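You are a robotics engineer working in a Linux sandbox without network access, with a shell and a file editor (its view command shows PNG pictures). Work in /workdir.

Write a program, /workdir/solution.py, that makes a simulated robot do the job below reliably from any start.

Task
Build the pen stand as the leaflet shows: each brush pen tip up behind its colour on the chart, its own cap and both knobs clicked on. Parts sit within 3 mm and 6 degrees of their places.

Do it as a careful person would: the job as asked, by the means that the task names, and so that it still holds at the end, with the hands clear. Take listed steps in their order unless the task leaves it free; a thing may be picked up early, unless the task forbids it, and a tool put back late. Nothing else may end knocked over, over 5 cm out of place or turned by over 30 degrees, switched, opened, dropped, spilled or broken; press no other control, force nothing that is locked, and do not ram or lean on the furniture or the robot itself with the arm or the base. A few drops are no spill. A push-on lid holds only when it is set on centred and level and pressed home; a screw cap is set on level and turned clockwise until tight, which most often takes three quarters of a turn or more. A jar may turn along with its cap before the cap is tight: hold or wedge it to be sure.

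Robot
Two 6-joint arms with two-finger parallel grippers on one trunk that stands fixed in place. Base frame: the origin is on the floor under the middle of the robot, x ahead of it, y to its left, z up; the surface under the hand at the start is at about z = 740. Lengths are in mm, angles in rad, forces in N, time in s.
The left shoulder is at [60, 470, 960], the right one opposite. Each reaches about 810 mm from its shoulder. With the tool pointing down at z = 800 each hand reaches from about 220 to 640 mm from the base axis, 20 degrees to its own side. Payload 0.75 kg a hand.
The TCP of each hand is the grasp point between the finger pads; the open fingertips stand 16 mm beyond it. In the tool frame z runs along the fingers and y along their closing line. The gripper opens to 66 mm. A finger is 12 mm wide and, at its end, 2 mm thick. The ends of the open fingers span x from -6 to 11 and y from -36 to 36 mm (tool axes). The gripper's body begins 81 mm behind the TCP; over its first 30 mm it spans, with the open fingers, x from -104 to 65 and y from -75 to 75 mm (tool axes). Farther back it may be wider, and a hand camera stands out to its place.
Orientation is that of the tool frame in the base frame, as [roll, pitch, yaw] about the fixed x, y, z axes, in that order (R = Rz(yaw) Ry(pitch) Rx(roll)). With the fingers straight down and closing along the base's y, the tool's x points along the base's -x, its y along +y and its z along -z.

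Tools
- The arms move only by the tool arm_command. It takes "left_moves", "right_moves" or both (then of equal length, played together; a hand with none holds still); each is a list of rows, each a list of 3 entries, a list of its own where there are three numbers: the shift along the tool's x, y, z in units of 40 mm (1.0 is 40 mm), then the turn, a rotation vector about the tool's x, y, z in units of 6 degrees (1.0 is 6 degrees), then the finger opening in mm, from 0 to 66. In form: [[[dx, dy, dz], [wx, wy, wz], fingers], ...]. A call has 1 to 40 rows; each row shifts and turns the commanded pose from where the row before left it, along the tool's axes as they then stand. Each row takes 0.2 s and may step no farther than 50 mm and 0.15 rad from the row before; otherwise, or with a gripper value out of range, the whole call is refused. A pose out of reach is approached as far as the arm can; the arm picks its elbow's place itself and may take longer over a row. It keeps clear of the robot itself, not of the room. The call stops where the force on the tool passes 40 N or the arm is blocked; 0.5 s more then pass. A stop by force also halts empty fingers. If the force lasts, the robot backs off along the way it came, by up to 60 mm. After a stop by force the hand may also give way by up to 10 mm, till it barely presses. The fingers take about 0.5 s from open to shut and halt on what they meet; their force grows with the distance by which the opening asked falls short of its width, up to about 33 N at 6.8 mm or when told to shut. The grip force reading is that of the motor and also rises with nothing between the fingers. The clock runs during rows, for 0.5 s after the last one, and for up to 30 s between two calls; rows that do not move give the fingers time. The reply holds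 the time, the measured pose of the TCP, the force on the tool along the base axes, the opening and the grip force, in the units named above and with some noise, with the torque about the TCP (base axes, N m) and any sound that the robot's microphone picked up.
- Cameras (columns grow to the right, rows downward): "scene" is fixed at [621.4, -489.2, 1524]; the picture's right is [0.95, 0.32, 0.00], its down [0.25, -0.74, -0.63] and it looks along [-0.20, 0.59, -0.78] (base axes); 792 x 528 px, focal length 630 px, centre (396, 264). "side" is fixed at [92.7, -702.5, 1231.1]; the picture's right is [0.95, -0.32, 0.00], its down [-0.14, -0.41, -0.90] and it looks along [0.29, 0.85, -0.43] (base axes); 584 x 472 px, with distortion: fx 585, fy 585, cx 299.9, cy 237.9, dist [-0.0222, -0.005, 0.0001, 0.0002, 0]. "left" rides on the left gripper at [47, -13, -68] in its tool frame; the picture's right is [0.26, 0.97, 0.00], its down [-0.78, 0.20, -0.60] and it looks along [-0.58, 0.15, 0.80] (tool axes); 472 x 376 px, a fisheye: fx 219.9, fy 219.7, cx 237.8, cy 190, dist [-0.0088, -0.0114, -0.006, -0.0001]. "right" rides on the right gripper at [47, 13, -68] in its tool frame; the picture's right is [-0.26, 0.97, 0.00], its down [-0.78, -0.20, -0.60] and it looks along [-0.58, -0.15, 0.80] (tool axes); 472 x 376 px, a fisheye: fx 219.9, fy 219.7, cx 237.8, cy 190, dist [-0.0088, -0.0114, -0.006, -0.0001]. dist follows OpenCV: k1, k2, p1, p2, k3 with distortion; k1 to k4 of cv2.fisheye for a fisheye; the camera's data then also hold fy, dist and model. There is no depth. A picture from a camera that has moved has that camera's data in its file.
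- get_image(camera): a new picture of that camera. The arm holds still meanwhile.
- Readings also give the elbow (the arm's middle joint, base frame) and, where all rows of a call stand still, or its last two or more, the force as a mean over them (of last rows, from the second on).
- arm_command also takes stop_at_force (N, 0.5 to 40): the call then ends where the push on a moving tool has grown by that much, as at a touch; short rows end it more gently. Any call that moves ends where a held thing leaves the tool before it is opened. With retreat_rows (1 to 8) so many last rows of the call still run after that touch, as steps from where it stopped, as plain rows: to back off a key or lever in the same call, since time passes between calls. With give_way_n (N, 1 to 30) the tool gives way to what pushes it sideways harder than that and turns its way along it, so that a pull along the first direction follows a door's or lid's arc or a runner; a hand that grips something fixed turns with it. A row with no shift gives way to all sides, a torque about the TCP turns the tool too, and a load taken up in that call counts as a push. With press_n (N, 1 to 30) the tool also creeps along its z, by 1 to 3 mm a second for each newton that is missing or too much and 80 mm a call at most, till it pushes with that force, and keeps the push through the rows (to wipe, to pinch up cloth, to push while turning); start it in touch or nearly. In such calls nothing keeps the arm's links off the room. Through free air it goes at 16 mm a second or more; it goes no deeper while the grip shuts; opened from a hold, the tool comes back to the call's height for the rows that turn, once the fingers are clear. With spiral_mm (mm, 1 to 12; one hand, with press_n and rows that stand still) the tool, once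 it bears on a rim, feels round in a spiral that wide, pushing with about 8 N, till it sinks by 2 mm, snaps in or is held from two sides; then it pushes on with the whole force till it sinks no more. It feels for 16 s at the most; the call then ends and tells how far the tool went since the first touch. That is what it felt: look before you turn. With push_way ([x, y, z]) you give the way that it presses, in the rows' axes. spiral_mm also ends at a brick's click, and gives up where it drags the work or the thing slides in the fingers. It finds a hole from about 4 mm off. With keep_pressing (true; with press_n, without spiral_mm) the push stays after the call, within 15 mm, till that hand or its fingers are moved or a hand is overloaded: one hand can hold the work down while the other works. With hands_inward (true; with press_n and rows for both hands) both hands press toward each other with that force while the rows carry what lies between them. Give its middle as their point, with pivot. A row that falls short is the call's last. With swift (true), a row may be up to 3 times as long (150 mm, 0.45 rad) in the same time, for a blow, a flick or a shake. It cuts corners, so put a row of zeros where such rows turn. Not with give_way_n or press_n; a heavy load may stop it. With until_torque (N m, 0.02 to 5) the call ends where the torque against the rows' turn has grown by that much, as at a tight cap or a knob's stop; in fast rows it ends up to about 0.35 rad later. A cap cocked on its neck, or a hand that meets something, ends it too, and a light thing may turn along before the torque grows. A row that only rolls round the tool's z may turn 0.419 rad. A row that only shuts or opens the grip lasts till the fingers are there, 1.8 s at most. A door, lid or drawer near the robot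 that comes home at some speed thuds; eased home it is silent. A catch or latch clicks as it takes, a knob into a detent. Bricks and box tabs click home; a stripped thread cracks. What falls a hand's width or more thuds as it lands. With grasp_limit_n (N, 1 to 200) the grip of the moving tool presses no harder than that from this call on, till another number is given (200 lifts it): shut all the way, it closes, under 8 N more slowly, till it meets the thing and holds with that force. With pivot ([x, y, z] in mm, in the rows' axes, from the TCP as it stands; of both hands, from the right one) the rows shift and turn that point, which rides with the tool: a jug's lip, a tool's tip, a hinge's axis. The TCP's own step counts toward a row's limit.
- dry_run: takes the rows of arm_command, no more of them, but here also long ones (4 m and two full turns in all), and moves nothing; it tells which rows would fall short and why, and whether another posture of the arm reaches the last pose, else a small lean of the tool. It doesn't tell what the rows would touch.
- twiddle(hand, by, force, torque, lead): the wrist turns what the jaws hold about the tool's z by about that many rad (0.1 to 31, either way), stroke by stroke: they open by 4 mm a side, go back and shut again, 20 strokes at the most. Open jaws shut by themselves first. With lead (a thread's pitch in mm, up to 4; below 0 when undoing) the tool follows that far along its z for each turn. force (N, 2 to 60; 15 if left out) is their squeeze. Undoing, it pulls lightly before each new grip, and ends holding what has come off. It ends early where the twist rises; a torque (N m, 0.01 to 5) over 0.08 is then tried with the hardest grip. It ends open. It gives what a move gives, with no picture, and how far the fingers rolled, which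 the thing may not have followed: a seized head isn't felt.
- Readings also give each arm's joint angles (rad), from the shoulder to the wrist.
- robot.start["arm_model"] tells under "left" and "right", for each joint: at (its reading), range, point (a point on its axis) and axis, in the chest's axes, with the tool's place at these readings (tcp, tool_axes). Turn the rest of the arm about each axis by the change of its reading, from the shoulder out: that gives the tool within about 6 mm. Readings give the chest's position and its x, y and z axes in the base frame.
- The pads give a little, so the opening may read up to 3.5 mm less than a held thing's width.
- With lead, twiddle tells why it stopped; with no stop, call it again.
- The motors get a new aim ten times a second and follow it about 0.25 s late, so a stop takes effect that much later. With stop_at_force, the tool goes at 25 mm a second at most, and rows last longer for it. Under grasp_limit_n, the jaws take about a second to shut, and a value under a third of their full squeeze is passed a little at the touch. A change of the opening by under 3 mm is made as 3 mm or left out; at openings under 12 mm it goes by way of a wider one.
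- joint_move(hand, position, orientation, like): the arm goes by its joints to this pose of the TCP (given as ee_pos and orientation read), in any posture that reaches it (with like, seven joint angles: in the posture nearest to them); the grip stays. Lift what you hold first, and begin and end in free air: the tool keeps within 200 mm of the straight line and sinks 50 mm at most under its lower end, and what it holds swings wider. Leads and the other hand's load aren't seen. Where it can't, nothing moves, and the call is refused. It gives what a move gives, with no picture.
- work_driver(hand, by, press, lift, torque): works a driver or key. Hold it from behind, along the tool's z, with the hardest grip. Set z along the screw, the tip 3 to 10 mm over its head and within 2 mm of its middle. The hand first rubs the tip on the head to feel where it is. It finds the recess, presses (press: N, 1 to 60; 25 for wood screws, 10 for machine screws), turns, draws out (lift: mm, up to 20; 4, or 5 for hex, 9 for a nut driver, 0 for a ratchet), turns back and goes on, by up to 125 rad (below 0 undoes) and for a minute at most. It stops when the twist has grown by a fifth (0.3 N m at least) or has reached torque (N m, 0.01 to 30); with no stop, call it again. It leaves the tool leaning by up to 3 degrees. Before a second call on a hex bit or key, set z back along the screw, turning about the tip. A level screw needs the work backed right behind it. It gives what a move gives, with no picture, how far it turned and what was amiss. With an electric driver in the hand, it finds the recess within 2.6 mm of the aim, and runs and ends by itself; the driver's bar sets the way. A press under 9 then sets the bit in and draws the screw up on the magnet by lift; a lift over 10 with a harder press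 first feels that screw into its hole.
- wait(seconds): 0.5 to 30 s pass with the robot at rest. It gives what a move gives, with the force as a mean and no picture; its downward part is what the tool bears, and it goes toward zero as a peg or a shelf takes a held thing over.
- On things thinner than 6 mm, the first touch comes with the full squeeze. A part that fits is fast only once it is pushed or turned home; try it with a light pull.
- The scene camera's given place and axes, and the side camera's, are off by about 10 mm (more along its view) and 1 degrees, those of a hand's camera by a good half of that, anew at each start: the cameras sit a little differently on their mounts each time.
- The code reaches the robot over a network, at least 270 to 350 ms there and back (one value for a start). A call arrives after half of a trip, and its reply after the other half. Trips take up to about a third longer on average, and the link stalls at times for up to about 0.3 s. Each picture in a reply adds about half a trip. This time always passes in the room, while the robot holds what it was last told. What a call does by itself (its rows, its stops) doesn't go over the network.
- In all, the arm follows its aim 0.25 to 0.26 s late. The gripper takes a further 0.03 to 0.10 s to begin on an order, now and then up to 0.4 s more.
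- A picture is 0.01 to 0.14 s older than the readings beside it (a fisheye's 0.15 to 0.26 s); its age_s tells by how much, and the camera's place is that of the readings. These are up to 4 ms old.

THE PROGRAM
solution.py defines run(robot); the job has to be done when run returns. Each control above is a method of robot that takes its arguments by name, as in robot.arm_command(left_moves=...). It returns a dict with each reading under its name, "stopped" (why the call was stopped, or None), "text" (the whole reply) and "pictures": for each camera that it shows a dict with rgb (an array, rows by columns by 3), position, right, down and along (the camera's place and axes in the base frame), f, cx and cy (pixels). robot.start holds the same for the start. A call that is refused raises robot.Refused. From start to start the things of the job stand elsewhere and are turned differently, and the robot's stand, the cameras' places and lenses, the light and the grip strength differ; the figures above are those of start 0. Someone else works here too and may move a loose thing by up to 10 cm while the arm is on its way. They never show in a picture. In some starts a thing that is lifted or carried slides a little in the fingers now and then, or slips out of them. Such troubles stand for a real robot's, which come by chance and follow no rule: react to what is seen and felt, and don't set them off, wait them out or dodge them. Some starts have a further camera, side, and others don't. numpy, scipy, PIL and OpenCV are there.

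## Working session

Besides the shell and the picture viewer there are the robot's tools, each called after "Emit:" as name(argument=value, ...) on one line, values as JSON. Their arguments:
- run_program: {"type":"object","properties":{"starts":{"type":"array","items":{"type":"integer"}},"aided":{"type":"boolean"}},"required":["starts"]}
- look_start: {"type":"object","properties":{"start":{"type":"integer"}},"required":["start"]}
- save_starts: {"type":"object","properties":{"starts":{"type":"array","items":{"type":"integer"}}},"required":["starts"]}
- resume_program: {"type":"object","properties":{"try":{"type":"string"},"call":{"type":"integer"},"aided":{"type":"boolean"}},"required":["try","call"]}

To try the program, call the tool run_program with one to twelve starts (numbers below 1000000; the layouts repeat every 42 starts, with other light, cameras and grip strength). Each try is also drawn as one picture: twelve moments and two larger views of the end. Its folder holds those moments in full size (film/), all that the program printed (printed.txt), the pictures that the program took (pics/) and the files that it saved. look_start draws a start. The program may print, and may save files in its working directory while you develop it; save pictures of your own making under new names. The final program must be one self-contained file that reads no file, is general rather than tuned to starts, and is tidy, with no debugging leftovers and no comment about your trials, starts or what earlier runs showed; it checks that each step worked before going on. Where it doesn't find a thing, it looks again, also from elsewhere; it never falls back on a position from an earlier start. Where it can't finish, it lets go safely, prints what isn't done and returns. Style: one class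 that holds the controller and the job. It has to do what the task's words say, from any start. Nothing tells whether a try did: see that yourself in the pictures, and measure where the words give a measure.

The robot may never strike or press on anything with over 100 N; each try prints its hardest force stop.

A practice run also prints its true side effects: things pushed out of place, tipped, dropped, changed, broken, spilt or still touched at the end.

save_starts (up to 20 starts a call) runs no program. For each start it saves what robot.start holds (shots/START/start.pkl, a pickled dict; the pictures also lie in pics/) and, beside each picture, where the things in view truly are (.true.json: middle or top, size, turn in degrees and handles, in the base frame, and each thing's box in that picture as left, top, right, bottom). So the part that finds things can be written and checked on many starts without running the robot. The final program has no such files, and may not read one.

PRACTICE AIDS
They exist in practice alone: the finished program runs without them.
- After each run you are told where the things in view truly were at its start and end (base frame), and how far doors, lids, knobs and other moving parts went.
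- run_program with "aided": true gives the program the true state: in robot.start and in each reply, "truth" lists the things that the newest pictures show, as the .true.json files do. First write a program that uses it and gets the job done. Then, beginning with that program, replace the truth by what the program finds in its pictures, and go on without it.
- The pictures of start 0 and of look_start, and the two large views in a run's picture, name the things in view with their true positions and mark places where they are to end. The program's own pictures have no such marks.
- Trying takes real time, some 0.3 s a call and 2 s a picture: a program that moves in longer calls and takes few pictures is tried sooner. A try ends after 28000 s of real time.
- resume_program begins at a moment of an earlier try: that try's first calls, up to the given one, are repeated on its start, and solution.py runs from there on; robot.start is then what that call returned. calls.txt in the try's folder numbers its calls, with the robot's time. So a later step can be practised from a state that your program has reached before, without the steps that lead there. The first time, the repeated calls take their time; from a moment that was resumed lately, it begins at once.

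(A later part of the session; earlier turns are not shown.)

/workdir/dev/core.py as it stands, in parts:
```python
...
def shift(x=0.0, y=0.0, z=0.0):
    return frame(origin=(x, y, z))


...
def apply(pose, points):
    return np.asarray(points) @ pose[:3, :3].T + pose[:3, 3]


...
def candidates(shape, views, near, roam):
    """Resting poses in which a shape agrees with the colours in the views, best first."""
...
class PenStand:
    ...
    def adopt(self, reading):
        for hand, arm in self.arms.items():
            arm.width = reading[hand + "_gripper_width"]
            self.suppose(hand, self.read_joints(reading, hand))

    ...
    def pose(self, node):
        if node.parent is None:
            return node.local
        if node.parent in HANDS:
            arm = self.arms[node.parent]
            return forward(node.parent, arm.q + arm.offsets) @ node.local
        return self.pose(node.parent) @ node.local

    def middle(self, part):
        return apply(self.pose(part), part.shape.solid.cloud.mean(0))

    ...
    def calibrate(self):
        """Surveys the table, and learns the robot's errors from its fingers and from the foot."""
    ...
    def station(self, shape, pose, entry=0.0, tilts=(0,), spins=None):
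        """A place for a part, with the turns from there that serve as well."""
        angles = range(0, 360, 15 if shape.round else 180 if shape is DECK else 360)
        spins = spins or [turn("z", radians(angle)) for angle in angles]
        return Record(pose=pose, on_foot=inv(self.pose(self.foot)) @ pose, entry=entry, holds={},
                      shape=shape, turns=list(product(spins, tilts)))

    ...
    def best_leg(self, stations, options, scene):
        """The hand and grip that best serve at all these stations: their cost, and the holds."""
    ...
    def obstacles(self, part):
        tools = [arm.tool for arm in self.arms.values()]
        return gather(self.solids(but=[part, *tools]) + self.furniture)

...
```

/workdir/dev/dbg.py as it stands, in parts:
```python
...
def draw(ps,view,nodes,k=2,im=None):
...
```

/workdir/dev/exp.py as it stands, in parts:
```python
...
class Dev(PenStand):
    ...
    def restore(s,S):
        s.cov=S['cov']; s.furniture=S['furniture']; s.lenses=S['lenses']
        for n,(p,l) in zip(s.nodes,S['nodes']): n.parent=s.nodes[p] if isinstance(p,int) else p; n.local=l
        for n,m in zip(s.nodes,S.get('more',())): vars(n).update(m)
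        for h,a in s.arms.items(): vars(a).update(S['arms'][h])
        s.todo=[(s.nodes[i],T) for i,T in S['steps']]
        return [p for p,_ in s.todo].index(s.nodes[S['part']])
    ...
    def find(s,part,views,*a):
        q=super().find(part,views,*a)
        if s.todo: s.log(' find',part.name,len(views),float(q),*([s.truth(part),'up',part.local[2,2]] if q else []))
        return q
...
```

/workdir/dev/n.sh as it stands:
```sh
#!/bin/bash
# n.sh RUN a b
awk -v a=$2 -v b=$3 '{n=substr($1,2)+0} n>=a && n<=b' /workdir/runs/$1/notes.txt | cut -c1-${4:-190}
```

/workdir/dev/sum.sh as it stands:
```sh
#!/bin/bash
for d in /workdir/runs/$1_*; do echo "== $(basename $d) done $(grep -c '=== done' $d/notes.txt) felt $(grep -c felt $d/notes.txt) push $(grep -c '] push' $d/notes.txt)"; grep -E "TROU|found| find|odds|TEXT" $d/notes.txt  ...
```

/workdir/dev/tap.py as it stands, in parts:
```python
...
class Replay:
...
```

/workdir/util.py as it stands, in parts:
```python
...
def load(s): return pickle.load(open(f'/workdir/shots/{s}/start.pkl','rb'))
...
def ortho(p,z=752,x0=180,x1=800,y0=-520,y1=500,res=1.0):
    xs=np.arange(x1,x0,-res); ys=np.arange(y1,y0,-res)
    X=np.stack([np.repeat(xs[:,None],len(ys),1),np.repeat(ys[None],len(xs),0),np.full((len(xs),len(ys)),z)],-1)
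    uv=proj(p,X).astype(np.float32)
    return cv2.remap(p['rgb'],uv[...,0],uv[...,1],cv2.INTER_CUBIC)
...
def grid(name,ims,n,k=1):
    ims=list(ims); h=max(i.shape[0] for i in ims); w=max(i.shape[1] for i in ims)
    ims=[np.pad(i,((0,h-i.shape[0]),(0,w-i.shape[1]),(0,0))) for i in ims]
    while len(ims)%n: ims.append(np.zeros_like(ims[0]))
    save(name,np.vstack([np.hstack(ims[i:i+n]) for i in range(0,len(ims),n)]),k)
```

```bash
cd /workdir; dev/sum.sh 040; dev/n.sh 040_start33 60 95 | cut -c1-170; echo; dev/n.sh 040_start40 150 240 | cut -c1-190
```

```text
== 040_start31 done 20 felt 2 push 0
[57] found
[644] odds 1.27
[708] odds 2.33
== 040_start32 done 20 felt 7 push 0
[56] found
[225]    TEXT ['stopped in row 4 (left hand): the held thing left the tool; the commanded pose is now the ']
== 040_start33 done 1 felt 1 push 0
[56] found pillar 1.01
== 040_start34 done 20 felt 6 push 0
[56] found orange cap 1.09
[136] TROUBLE the pillar slid in the fingers
[669] odds 3.2443812
== 040_start36 done 20 felt 4 push 0
[56] found
[689] odds -1.906035
== 040_start37 done 20 felt 0 push 1
[57] found
[541] odds -1.3123553
== 040_start38 done 20 felt 2 push 0
[57] found
[160]    TEXT ['stopped in row 5 (right hand): the held thing left the tool; the commanded pose is now the']
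[160] TROUBLE the deck is not where it should be
[167]  find deck 3 1.35 true [394, -157, 756] t0 est [398.7 -154.9 756.1] up 1.00
[619] odds 4.6476274
== 040_start40 done 19 felt 1 push 0
[57] found
[163] TROUBLE the knob is not where it should be
[169]  find knob 3 1.07 true [409, 58, 749] t0 est [406.0 56.4 749.3] up -0.00
[173] TROUBLE the knob is not where it should be
[179]  find knob 3 1.09 true [409, 58, 749] t0 est [403.1 59.9 764.6] up 1.00
[183] TROUBLE the knob is not where it should be
[189]  find knob 3 0.94 true [409, 58, 749] t0 est [403.1 60.0 764.6] up 1.00
[227]  find knob 21 1.00 true [409, 58, 749] t0 est [404.0 59.6 764.4] up 1.00
[231] TROUBLE the knob is not where it should be
[237]  find knob 3 1.06 true [409, 58, 749] t0 est [335.9 244.8 749.5] up -0.00
[638] odds 1.12
[61]  look l pillar 0.97 0.98 true [518, -2, 776] t0 est [523.4 5.0 775.9]
[61] off 22 [2.7 -0.5 2.0 0.0 0.0 0.1]
[62] off 0 [1.7 -0.6 1.0 0.0 0.3 0.1]
[65]  track l [0.92] [0.4 0.1 2.2 -0.2 -0.1 -0.0] doubt 1.08 w 16.50 true [518, -2, 818] t1 est [522.9 5.0 818.9]
[65] plan pillar put GOAL left grip 26.93 [-2.7 -0.2 33.9] lean 26.60 q [55.0 38.0 93.0 -36.0 46.0 96.0] gape 16 cost 1.16
[67]  track l f0.99 [0.95] [0.4 0.1 2.1 -0.2 0.2 -0.0] doubt 0.63 w 16.50 true [409, 120, 821] t0 est [412.7 126.1 822.0]
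[69]  track l f1.00 [0.95] [0.3 0.1 2.1 -0.2 0.4 -0.0] doubt 0.57 w 16.50 true [408, 120, 806] t1 est [411.7 126.0 807.2]
[72]   above [-0.3 0.1 -0.5 -0.1 -0.0 0.2] F [3.6 -5.2 -3.1]
[73]   down [0.1 -0.4 12.1 -0.1 -0.0 -0.1] F [-1.2 1.7 2.0]
[74]   down [0.4 -0.5 11.9 -0.1 -0.1 -0.2] F [-4.7 4.3 7.7]
[75]    TEXT ['the left tool went since the first touch: [0.1, 0.3, -12.0]', 'stopped in row 2 (left hand): it sank and bears again, or is held from two sides; the comm']
[76]  track l f0.91 [0.94] [-0.5 0.2 2.3 -0.1 2.4 -0.0] doubt 0.96 w 16.50 true [410, 119, 787] t0 est [413.2 124.7 787.6]
[76]   felt [0.1 -0.4 -0.1 -0.7 1.3 -0.1] F [-2.8 2.8 5.8]
[78]  track l f0.92 [0.97] [-0.7 0.2 2.3 0.0 2.7 -0.0] doubt 1.00 w 16.50 true [410, 119, 793] t0 est [413.3 124.6 793.5]
[80]  track r f0.96 [0.95] [-0.2 0.2 2.3 0.2 1.3 -0.0] doubt 0.51 w 16.50 true [410, 119, 794] t0 est [413.5 125.1 795.0]
[83]   above [0.1 -0.2 -0.2 -0.0 0.0 0.0] F [-1.3 1.7 1.7]
[84]   down [0.6 -0.5 1.6 -0.3 -0.2 -0.2] F [0.8 -1.5 2.5]
[85]   down [0.7 -0.2 0.1 -0.2 -0.3 0.0] F [-4.5 6.0 6.2]
[86]   down [0.8 -0.4 0.1 -0.2 -0.4 0.1] F [-7.4 8.9 10.0]
[89]  seated l pillar 1.02 0.50 False true [411, 119, 787] t0 est [413.6 124.8 787.9]
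[89] === done pillar 210

[150]  track r [0.92] [1.6 -0.1 -0.2 -0.1 0.4 0.0] doubt 1.64 w 17.80 true [512, -168, 794] t0 est [509.2 -168.5 793.5]
[150] plan knob put  right grip 15.38 [-1.9 0.0 19.5] lean 15.38 q [61.0 46.0 78.0 6.0 40.0 -18.0] gape 16 cost 1.09
[152]  track r f1.00 d0.75 d0.66 [0.82, 0.76, 0.69, 0.66] [1.8 -0.1 -0.4 -0.2 0.4 0.0] doubt 0.97 w 17.80 true [320, 20, 775] t1 est [319.7 20.2 775.4]
[154]  track r f1.00 d0.93 [0.89] [2.0 -0.2 -0.6 -0.2 0.4 0.0] doubt 0.91 w 17.80 true [322, 22, 760] t1 est [320.9 22.4 759.7]
[155]   down [-0.2 -0.3 2.8 0.1 0.1 -0.0] F [-2.3 -3.9 1.2]
[156]   down [0.9 1.1 0.1 0.1 0.1 -0.1] F [-1.4 -5.7 4.6]
[157]   down [1.2 1.8 -0.2 0.2 -0.1 0.2] F [-2.0 -3.4 8.1]
[160] plan knob take  left grip 0.00 [2.5 0.0 19.0] lean 0.01 q [59.0 48.0 73.0 0.0 59.0 -1.0] gape 16 cost 0.86
[163]  look l knob 0.39 true [402, 56, 749] t0 est [323.7 24.8 749.0]
[163] TROUBLE the knob is not where it should be
[169]  find knob 3 1.07 true [409, 58, 749] t0 est [406.0 56.4 749.3] up -0.00
[169] plan knob take  left grip 50.00 [-9.3 -0.0 13.5] lean 40.03 q [62.0 45.0 91.0 -62.0 39.0 109.0] gape 16 cost 1.91
[173]  look l knob 0.88 0.54 true [409, 58, 749] t0 est [404.7 56.5 748.8]
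[173] TROUBLE the knob is not where it should be
[179]  find knob 3 1.09 true [409, 58, 749] t0 est [403.1 59.9 764.6] up 1.00
[179] plan knob take  left grip 0.00 [2.5 0.0 19.0] lean 0.23 q [50.0 50.0 67.0 0.0 63.0 5.0] gape 16 cost 0.96
[183]  look l knob 1.00 0.43 true [409, 58, 749] t0 est [402.8 59.2 764.4]
[183] TROUBLE the knob is not where it should be
[189]  find knob 3 0.94 true [409, 58, 749] t0 est [403.1 60.0 764.6] up 1.00
[227]  find knob 21 1.00 true [409, 58, 749] t0 est [404.0 59.6 764.4] up 1.00
[227] plan knob take  left grip 0.00 [2.5 0.0 19.0] lean 0.27 q [50.0 50.0 67.0 0.0 63.0 -55.0] gape 16 cost 1.04
[231]  look l knob 0.96 0.45 true [409, 58, 749] t0 est [406.4 62.0 763.9]
[231] TROUBLE the knob is not where it should be
[237]  find knob 3 1.06 true [409, 58, 749] t0 est [335.9 244.8 749.5] up -0.00
[237] plan knob take  right grip 25.00 [-2.0 0.0 19.1] lean 25.02 q [40.0 38.0 95.0 -35.0 44.0 96.0] gape 16 cost 1.44
```

```bash
cd /workdir; cat dev/looks.py; ls runs/040_start40/look_01[5-9]* runs/040_start40/look_02[0-4]*; python3 dev/looks.py 040_start40 163,171,173,181,183,231 3
```

```text
import sys,glob,cv2; sys.path.insert(0,'/workdir'); import util
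run=sys.argv[1]; fs=sorted(glob.glob(f'/workdir/runs/{run}/look_*.jpg'))
if len(sys.argv)>2:
    want=[int(a) for a in sys.argv[2].split(',')]; fs=[min(fs,key=lambda f:abs(int(f[-8:-4])-w)) for w in want]
n=int(sys.argv[3]) if len(sys.argv)>3 else 3
ims=[cv2.imread(f)[...,::-1] for f in fs]; k=min(1,1700/(n*ims[0].shape[1]))
util.grid('a',[cv2.resize(i,None,fx=k,fy=k,interpolation=cv2.INTER_AREA) for i in ims],n)
runs/040_start40/look_0150.jpg
runs/040_start40/look_0152.jpg
runs/040_start40/look_0154.jpg
runs/040_start40/look_0163.jpg
runs/040_start40/look_0173.jpg
runs/040_start40/look_0183.jpg
runs/040_start40/look_0231.jpg
runs/040_start40/look_0242.jpg
runs/040_start40/look_0249.jpg
```

View /workdir/v/a.png

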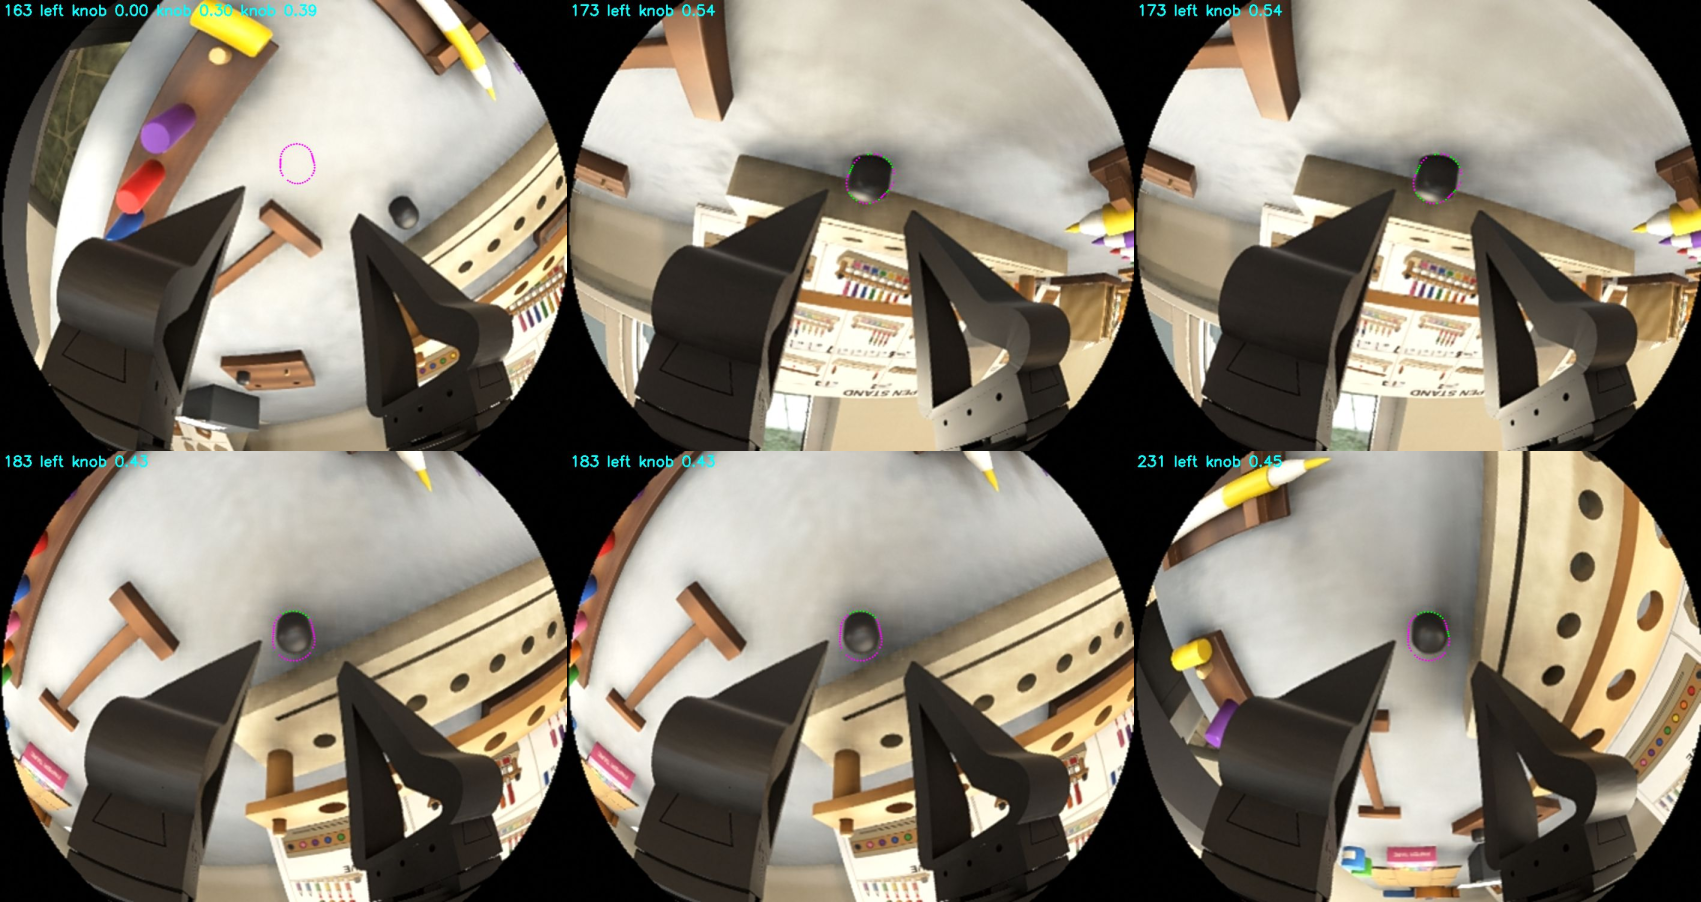

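```bash
cd /workdir; ls shots/33 shots/33/pics 2>/dev/null | head -20; ls pics | head; cat util.py | head -40; cat /tmp/p30.py; cat dev/plantest.py
```

```text
shots/33:
pics
start.pkl

shots/33/pics:
000_left.json
000_left.png
000_left.true.json
000_right.json
000_right.png
000_right.true.json
000_scene.json
000_scene.png
000_scene.true.json
000_side.json
000_side.png
000_side.true.json
import pickle, json, numpy as np, cv2
def load(s): return pickle.load(open(f'/workdir/shots/{s}/start.pkl','rb'))
def truth(s,cam='scene'): return json.load(open(f'/workdir/shots/{s}/pics/000_{cam}.true.json'))['things']
def save(name,rgb,k=1):
    if k!=1: rgb=cv2.resize(rgb,None,fx=k,fy=k,interpolation=cv2.INTER_CUBIC)
    cv2.imwrite(f'/workdir/v/{name}.png',np.ascontiguousarray(rgb[...,::-1]))
def proj(p,X):
    X=np.asarray(X,float)-p['position']
    x,y,z=X@p['right'],X@p['down'],X@p['along']
    if p.get('model')=='fisheye':
        r=np.hypot(x,y)+1e-9; t=np.arctan2(r,z); k=p['dist']
        d=t*(1+k[0]*t**2+k[1]*t**4+k[2]*t**6+k[3]*t**8)/r
        return np.stack([p['cx']+p['f']*x*d,p['cy']+p['fy']*y*d],-1)
    x,y=x/z,y/z
    if 'dist' in p:
        k=p['dist']; r2=x*x+y*y; d=1+k[0]*r2+k[1]*r2*r2+k[4]*r2**3
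        x,y=x*d+2*k[2]*x*y+k[3]*(r2+2*x*x),y*d+k[2]*(r2+2*y*y)+2*k[3]*x*y
    return np.stack([p['cx']+p['f']*x,p['cy']+p.get('fy',p['f'])*y],-1)
def ortho(p,z=752,x0=180,x1=800,y0=-520,y1=500,res=1.0):
    xs=np.arange(x1,x0,-res); ys=np.arange(y1,y0,-res)
    X=np.stack([np.repeat(xs[:,None],len(ys),1),np.repeat(ys[None],len(xs),0),np.full((len(xs),len(ys)),z)],-1)
    uv=proj(p,X).astype(np.float32)
    return cv2.remap(p['rgb'],uv[...,0],uv[...,1],cv2.INTER_CUBIC)
def pics(run,tag=None):
    L=pickle.load(open(f'/workdir/runs/{run}/log.pkl','rb'))
    out=[]
    for e in L:
        if e[0]=='pic' and (tag is None or e[2]==tag):
            p=e[3]['pictures'][e[1]]; p['cam']=e[1]; p['tag']=e[2]; p['r']=e[4]; p['truth']=e[3].get('truth'); out.append(p)
    return out
def grid(name,ims,n,k=1):
    ims=list(ims); h=max(i.shape[0] for i in ims); w=max(i.shape[1] for i in ims)
    ims=[np.pad(i,((0,h-i.shape[0]),(0,w-i.shape[1]),(0,0))) for i in ims]
    while len(ims)%n: ims.append(np.zeros_like(ims[0]))
    save(name,np.vstack([np.hstack(ims[i:i+n]) for i in range(0,len(ims),n)]),k)
import sys; sys.path[:0]=['/workdir/dev']
from exp import *
run='034_start30'
D=load(run); ps=Dev(Replay(D)); ps.seen=[]; ps.shown=[]
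S=pickle.load(open(f'runs/{run}/snaps.pkl','rb')); print(sorted(S)[-4:]); k=ps.restore(S[max(S)]); p,place=ps.todo[k]
print(p.name,p.local.round(2),p.odds)
for c in ps.caps: print(c.name,ps.pose(c)[:3,3].round())
print(ps.foot.local.round(2))
goal=ps.station(p.shape,ps.foot.local@place,p.shape.entry); scene=ps.obstacles(p)
st=ps.station(p.shape,ps.pose(p),12); anyhow=list(product(HANDS,p.shape.grips))
print(ps.best_leg([st],anyhow,scene)[0])
for s,t in ps.stopovers(p,scene):
    print(s.pose[:3,2:].T.round(1).tolist(), [round(ps.best_leg(x,anyhow,scene)[0],1) for x in([s],[st,s],[s,goal])])
print([(len(b.planes),T[:3,3].round()) for b,T in ps.furniture])
for n in ps.nodes:
    if n.local is not None and n.parent is None: print(n.name,n.local[:3,3].round())
import sys; sys.path[:0]=['/workdir/dev']
from tap import *
from multiprocessing import Pool
class R: pass
def scene(s,seed=0):
    r=R(); r.start=util.load(s); ps=PenStand(r); T=util.truth(s); rng=np.random.default_rng(s+seed)
    def get(n): return [t for t in T if t['name']==n]
    def up(t,h): return shift(*t['centre'])@turn('z',radians(t['yaw']))@shift(z=h)
    ps.foot.local=up(T[0],12); ps.deck.local=up(get('pen deck')[0],-4); ps.chart.local=up(get('colour chart')[0],-20)
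    for p,t in zip(ps.pillars,sorted(get('pillar'),key=lambda t:-t['centre'][1])): p.local=up(t,-35.75) if t['tilt']<45 else up(t,0)@LYING@shift(z=-35)
    for p,t in zip(ps.knobs,get('pillar knob')): p.local=up(t,-9)
    for p,c in zip(ps.pens,COLOURS):
        t=get(c+' brush pen')[0]; p.local=shift(*t['centre'][:2],758.5)@turn('z',radians(t['yaw']+90))@LYING@shift(z=-68.5)
    a,b=get('red brush pen cap')[0],get('orange brush pen cap')[0]; c0=np.array(a['centre'][:2],float); way=np.array([0,1.])
    if a['tilt']<45 and b['tilt']<45: way=unit(c0-b['centre'][:2])
    elif a['tilt']>45: c0=np.array(b['centre'][:2])+120*way
    sites=[shift(*c0+40*k*way,TABLE)@turn('z',-np.arctan2(*way)) for k in (0,-3,2,-4,-1,1,-2)]
    for p,site in zip(ps.caps,sites): p.local=site@shift(z=10)
    ps.furnish(); pegs=gather([(PEG,x) for x in sites])
    for k in rng.permutation(7)[:2]:
        p=ps.caps[k]; oth=gather(ps.solids([p]))
        while 1:
            low=rng.random()<.3; p.local=sites[k]@turn('z',rng.uniform(0,6.28))@shift(rng.uniform(-12,12),rng.uniform(14,40 if low else 18),8.7 if low else 18.7)@LYING@shift(z=-18)
            cl=apply(p.local,np.vstack([ring(8.3,z) for z in range(0,37,4)]))
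            if distance(cl,pegs).min()>0 and distance(cl,oth).min()>0 and (low or abs((inv(sites[k])@p.local@shift(z=18))[0,3])<17): break
    return ps
def one(s):
    ps=scene(s); t0=time.time(); out=[]
    for step in ps.steps():
      out.append('|')
      for p,place in step:
        d='~' if p not in ps.pens and abs(p.local[2,2])<.5 else ''
        try:
            for _ in range(4):
                goal=ps.station(p.shape,ps.foot.local@place,p.shape.entry,spins=CHART_ENTRIES if p is ps.chart else None)
                h=ps.plan(p,goal); arm=ps.arms[h.hand]; arm.holds=p; arm.grip=h.grip; p.parent=arm.tool; p.local=inv(h.grip.pose)
                g=ps.plan(p,goal); arm.holds=None; p.parent=None; p.local=g.station.pose@g.spin
                lean=np.degrees(np.arccos(-h.grip.pose[2,2])); c=h.cost+g.cost+h.grip.cost
                d+=f"{h.hand[0].upper()}{lean:.0f}"+('s' if h.grip.slack else '')+(f":{c:.0f}" if c>12 else '')+('' if g.station is goal else '>')
                if g.station is goal: break
            else: d+='XXX'
        except Trouble: d+='XXX'
        for arm in ps.arms.values(): arm.holds=None
        out.append(d); p.parent=ps.foot; p.local=place
    return f"{s} x{ps.foot.local[0,3]:.0f} {time.time()-t0:.0f}s "+' '.join(out)
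if __name__=='__main__':
    with Pool(2) as P:
        for s in P.imap(one,[int(a) for a in sys.argv[1:]]): print(s,flush=True)
```

View /workdir/runs/040_start33/film.png

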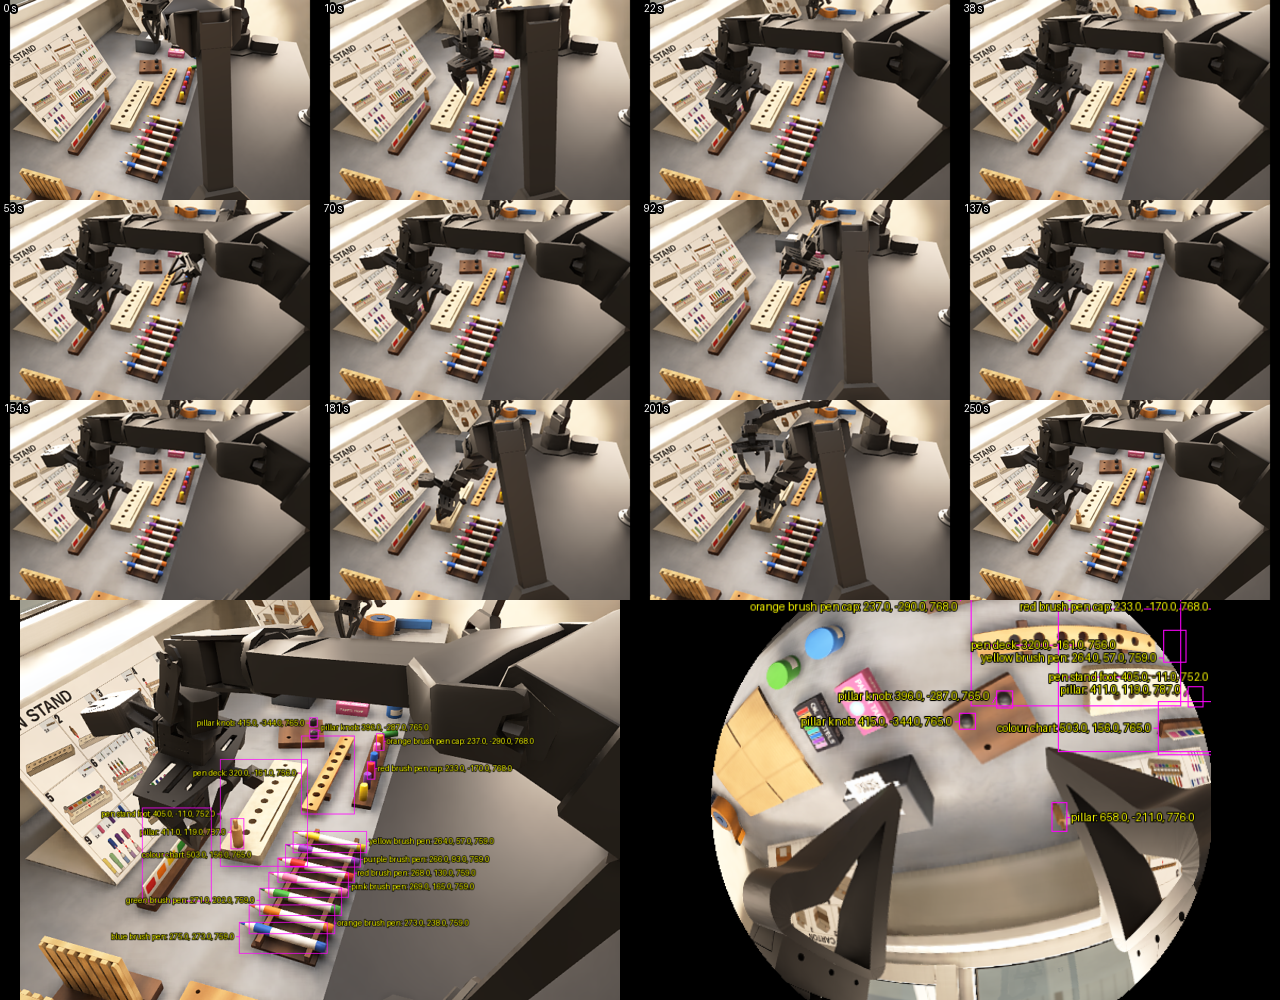

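```bash
cd /workdir; cat > /tmp/p33.py <<'EOF'
import sys; sys.path[:0]=['/workdir/dev']
from exp import *
run='040_start33'
D=load(run); ps=Dev(Replay(D)); ps.seen=[]; ps.shown=[]
S=pickle.load(open(f'runs/{run}/snaps.pkl','rb')); print(sorted(S)[-4:]); k=ps.restore(S[max(S)]); p,place=ps.todo[k]
print(p.name,p.local.round(2),p.odds)
print(ps.foot.local.round(2))
goal=ps.station(p.shape,ps.foot.local@place,p.shape.entry); scene=ps.obstacles(p)
st=ps.station(p.shape,ps.pose(p),12); anyhow=list(product(HANDS,p.shape.grips))
print(ps.best_leg([st],anyhow,scene)[0],ps.best_leg([goal],anyhow,scene)[0])
for b,T in ps.furniture:
    c=apply(T,b.cloud); print(len(b.planes),c.min(0).round(),c.max(0).round())
for n in ps.nodes:
    if n.local is not None and n.parent is None: print(n.name,ps.middle(n).round())
EOF
python3 /tmp/p33.py; python3 -c "
import util,cv2
s=util.load(33); p=s['pictures']
util.grid('a',[p['scene']['rgb'],util.ortho(p['scene'],740,res=1.3)],2)"
```

```text
[56, 89]
pillar [[  -0.      0.98    0.22  331.81]
 [   0.      0.22   -0.98 -190.73]
 [  -1.      0.     -0.    748.91]
 [   0.      0.      0.      1.  ]] 0.0
[[  0.04   1.     0.01 409.83]
 [ -1.     0.04   0.    -5.13]
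 [  0.    -0.01   1.   764.12]
 [  0.     0.     0.     1.  ]]
inf 1.0585252695321965
3 [ 301. -239.  740.] [353. -75. 752.]
1 [486.  43. 740.] [525. 282. 757.]
3 [211. 109. 739.] [310. 157. 758.]
3 [215. 218. 739.] [314. 266. 758.]
3 [208.  36. 739.] [307.  84. 759.]
3 [214. 182. 739.] [313. 230. 758.]
3 [217. 253. 739.] [316. 301. 758.]
3 [210.  71. 738.] [309. 120. 758.]
3 [213. 145. 740.] [311. 192. 758.]
3 [-300. -700.  600.] [ 182.  700. 1010.]
6 [ 149. -900.  740.] [ 809.  900. 1010.]
1 [ 370. -373.  740.] [ 515. -228.  756.]
2 [ 227. -349.  740.] [ 268. -306.  763.]
2 [ 225. -309.  740.] [ 267. -266.  763.]
2 [ 224. -269.  740.] [ 265. -226.  763.]
2 [ 222. -229.  740.] [ 264. -186.  763.]
2 [ 220. -189.  740.] [ 262. -146.  763.]
2 [ 219. -149.  740.] [ 260. -106.  763.]
2 [ 217. -109.  740.] [259. -66. 763.]
2 [215. -69. 740.] [257. -26. 763.]
foot [410.  -5. 752.]
pillar [ 339. -225.  749.]
deck [ 327. -157.  756.]
knob [ 404. -282.  765.]
knob [ 424. -339.  765.]
chart [505. 163. 765.]
red pen [273. 133. 758.]
orange pen [277. 241. 758.]
yellow pen [270.  60. 758.]
green pen [276. 206. 758.]
blue pen [279. 276. 758.]
purple pen [272.  95. 757.]
pink pen [274. 168. 758.]
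red cap [ 241. -167.  768.]
orange cap [ 246. -287.  768.]
yellow cap [238. -87. 768.]
green cap [ 231. -347.  759.]
blue cap [ 243. -207.  768.]
purple cap [ 239. -127.  768.]
pink cap [ 244. -247.  768.]
```

View /workdir/v/a.png

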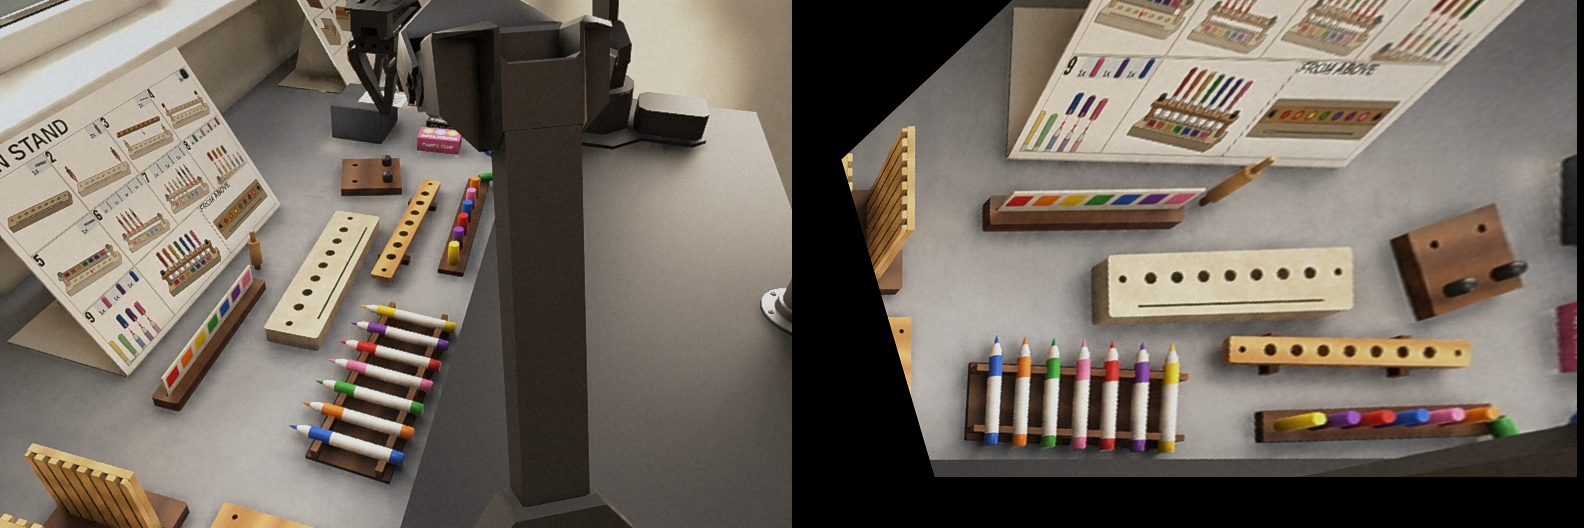

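```bash
cd /workdir; cat dev/findtest.py; cat dev/see.py; cat > /tmp/f33.py <<'EOF'
import sys; sys.path[:0]=['/workdir/dev']
from exp import *
run='040_start33'
D=load(run); ps=Dev(Replay(D)); ps.seen=[]; ps.shown=[]; ps.log=lambda *a:None; ps.picture=lambda *a:None
ps.robot.n=0
views=ps.calibrate()
for p in [ps.deck,ps.chart,*ps.pillars]:
    q=ps.find(p,views,ps.foot.local[:2,3]); print(p.name,q)
    if p in ps.pillars:
        k=ps.nodes.index(p)
        for r,b in ps.results: print('  ',round(r,2),b[1][k][1][:3,3].round(),b[1][k][1][2,2].round(2))
for sc,T in candidates(PILLAR,views,ps.foot.local[:2,3],1500)[:60]:
    if norm(T[:2,3]-(664,-205))<30: print(sc,T[:3,3],T[2,2])
p.local=shift(664,-205,740)
ims=[]
for v in views:
    ps.adopt(v.reading); ims.append(draw(ps,v,[p],1))
util.grid('a',ims,4)
EOF
python3 /tmp/f33.py
```

```text
import sys; sys.path[:0]=['/workdir/dev']
from exp import *
from multiprocessing import Pool
def mid(p,T): c=p.shape.solid.cloud; return apply(T,(c.max(0)+c.min(0))/2)
def one(run):
    D=load(run); S=pickle.load(open(f'runs/{run}/snaps.pkl','rb')); t=time.time()
    ps=Dev(Replay(D)); ps.seen=[]; ps.shown=[]; ps.log=lambda *a:0; first=min(S); ps.restore(S[first]); ps.todo=[]; views=[]
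    for c,(n,k,r) in enumerate(D['log'][:first],1):
        if 'left_ee_pos' in r: ps.reading=r
        if n=='get_image':
            ps.adopt(ps.reading); hand=k['camera']; views.append(ps.prepare(ps.new_view(hand,unpack(r)['pictures'][hand],ps.reading)))
    views=views[:12]+views[20:26]; out=[]; was={p:p.local for p in ps.parts}
    near=np.median([c.local[:2,3] for c in ps.caps if c.local is not None],0)
    for p in ps.caps: p.local=None
    for p in [*ps.pens[1:3],*ps.caps]:
        q=ps.find(p,views,near if p in ps.caps else was[p][:2,3],700); k=ps.nodes.index(p); R=sorted(ps.results,key=lambda r:-r[0]); tag=p.name[:2]+p.name[-3]
        if not q: out.append(f'{tag} MISSING'); continue
        c=mid(p,p.local); e=norm(c-mid(p,was[p])) if was[p] is not None else 99
        riv=[r for r in R if norm(mid(p,r[1][1][k][1])-c)>5]; m=q-riv[0][0] if riv else 9
        if e>4 or m<.15 or q<1: out.append(f"{tag} {q:.2f} m{m:.2f}"+(f"@{norm(mid(p,riv[0][1][1][k][1])-c):.0f}" if riv else '')+(f" DIFF{e:.0f} z{c[2]:.0f} up{p.local[2,2]:.0f}" if e>4 else ''))
    return f"{run} {time.time()-t:.0f}s "+' | '.join(out)
if __name__=='__main__':
    with Pool(2) as P:
        for s in P.imap(one,sys.argv[1:]): print(s,flush=True)
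import sys; sys.path[:0]=['/workdir/dev']
from at import *
import util
def view_at(run,c):
    ps,D=at(run,c); n,k,r=D['log'][c-1-D.get('base',0)]; hand=k['camera']; return ps,ps.new_view(hand,unpack(r)['pictures'][hand],ps.reading)
if __name__=='__main__':
    ims=[]
    for c in map(int,sys.argv[2].split(',')):
        ps,v=view_at(sys.argv[1],c); nodes=[p for p in ps.parts if p.name in sys.argv[3].split(',') and p.local is not None]
        im=draw(ps,v,nodes); cv2.putText(im,f'{c} {v.hand}',(5,25),0,.8,(0,255,255),2); ims.append(im)
        print(c,[(p.name,ps.match(v,p,0.6)) for p in nodes])
    n=min(len(ims),2 if len(ims)<5 else 3); k=min(1,1500/(n*ims[0].shape[1]))
    util.grid('a',[cv2.resize(i,None,fx=k,fy=k,interpolation=cv2.INTER_AREA) for i in ims],n)
deck 1.3354023521675296
chart 1.354816349604227
pillar 1.2639259191120882
   1.26 [521.   6. 740.] 1.0
pillar 1.0882096265960068
   0.0 [ 246. -326.  740.] 1.0
   0.0 [ 245. -287.  740.] 1.0
   0.0 [360. 439. 749.] 0.0
   0.0 [360. 415. 749.] 0.0
   0.0 [207. 384. 740.] 1.0
   0.0 [213. 391. 740.] 1.0
   1.09 [ 664. -201.  740.] 1.0
   0.0 [ 312. -113.  749.] 0.0
   0.0 [ 342. -158.  749.] 0.0
   0.0 [364. 509. 749.] -0.0
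   0.0 [ 342. -191.  749.] 0.0
   0.0 [ 342. -224.  749.] 0.0
   0.0 [360. 493. 749.] 0.0
   0.0 [360. 451. 749.] 0.0
   0.0 [291. 517. 749.] 0.0
   0.0 [ 342. -176.  749.] 0.0
   0.0 [ 342. -269.  749.] 0.0
   0.0 [585.  22. 740.] 1.0
   0.0 [257. 382. 740.] 1.0
   0.0 [261. 504. 740.] 1.0
0.5404611283203217 [ 663. -203.  740.] 1.0
```

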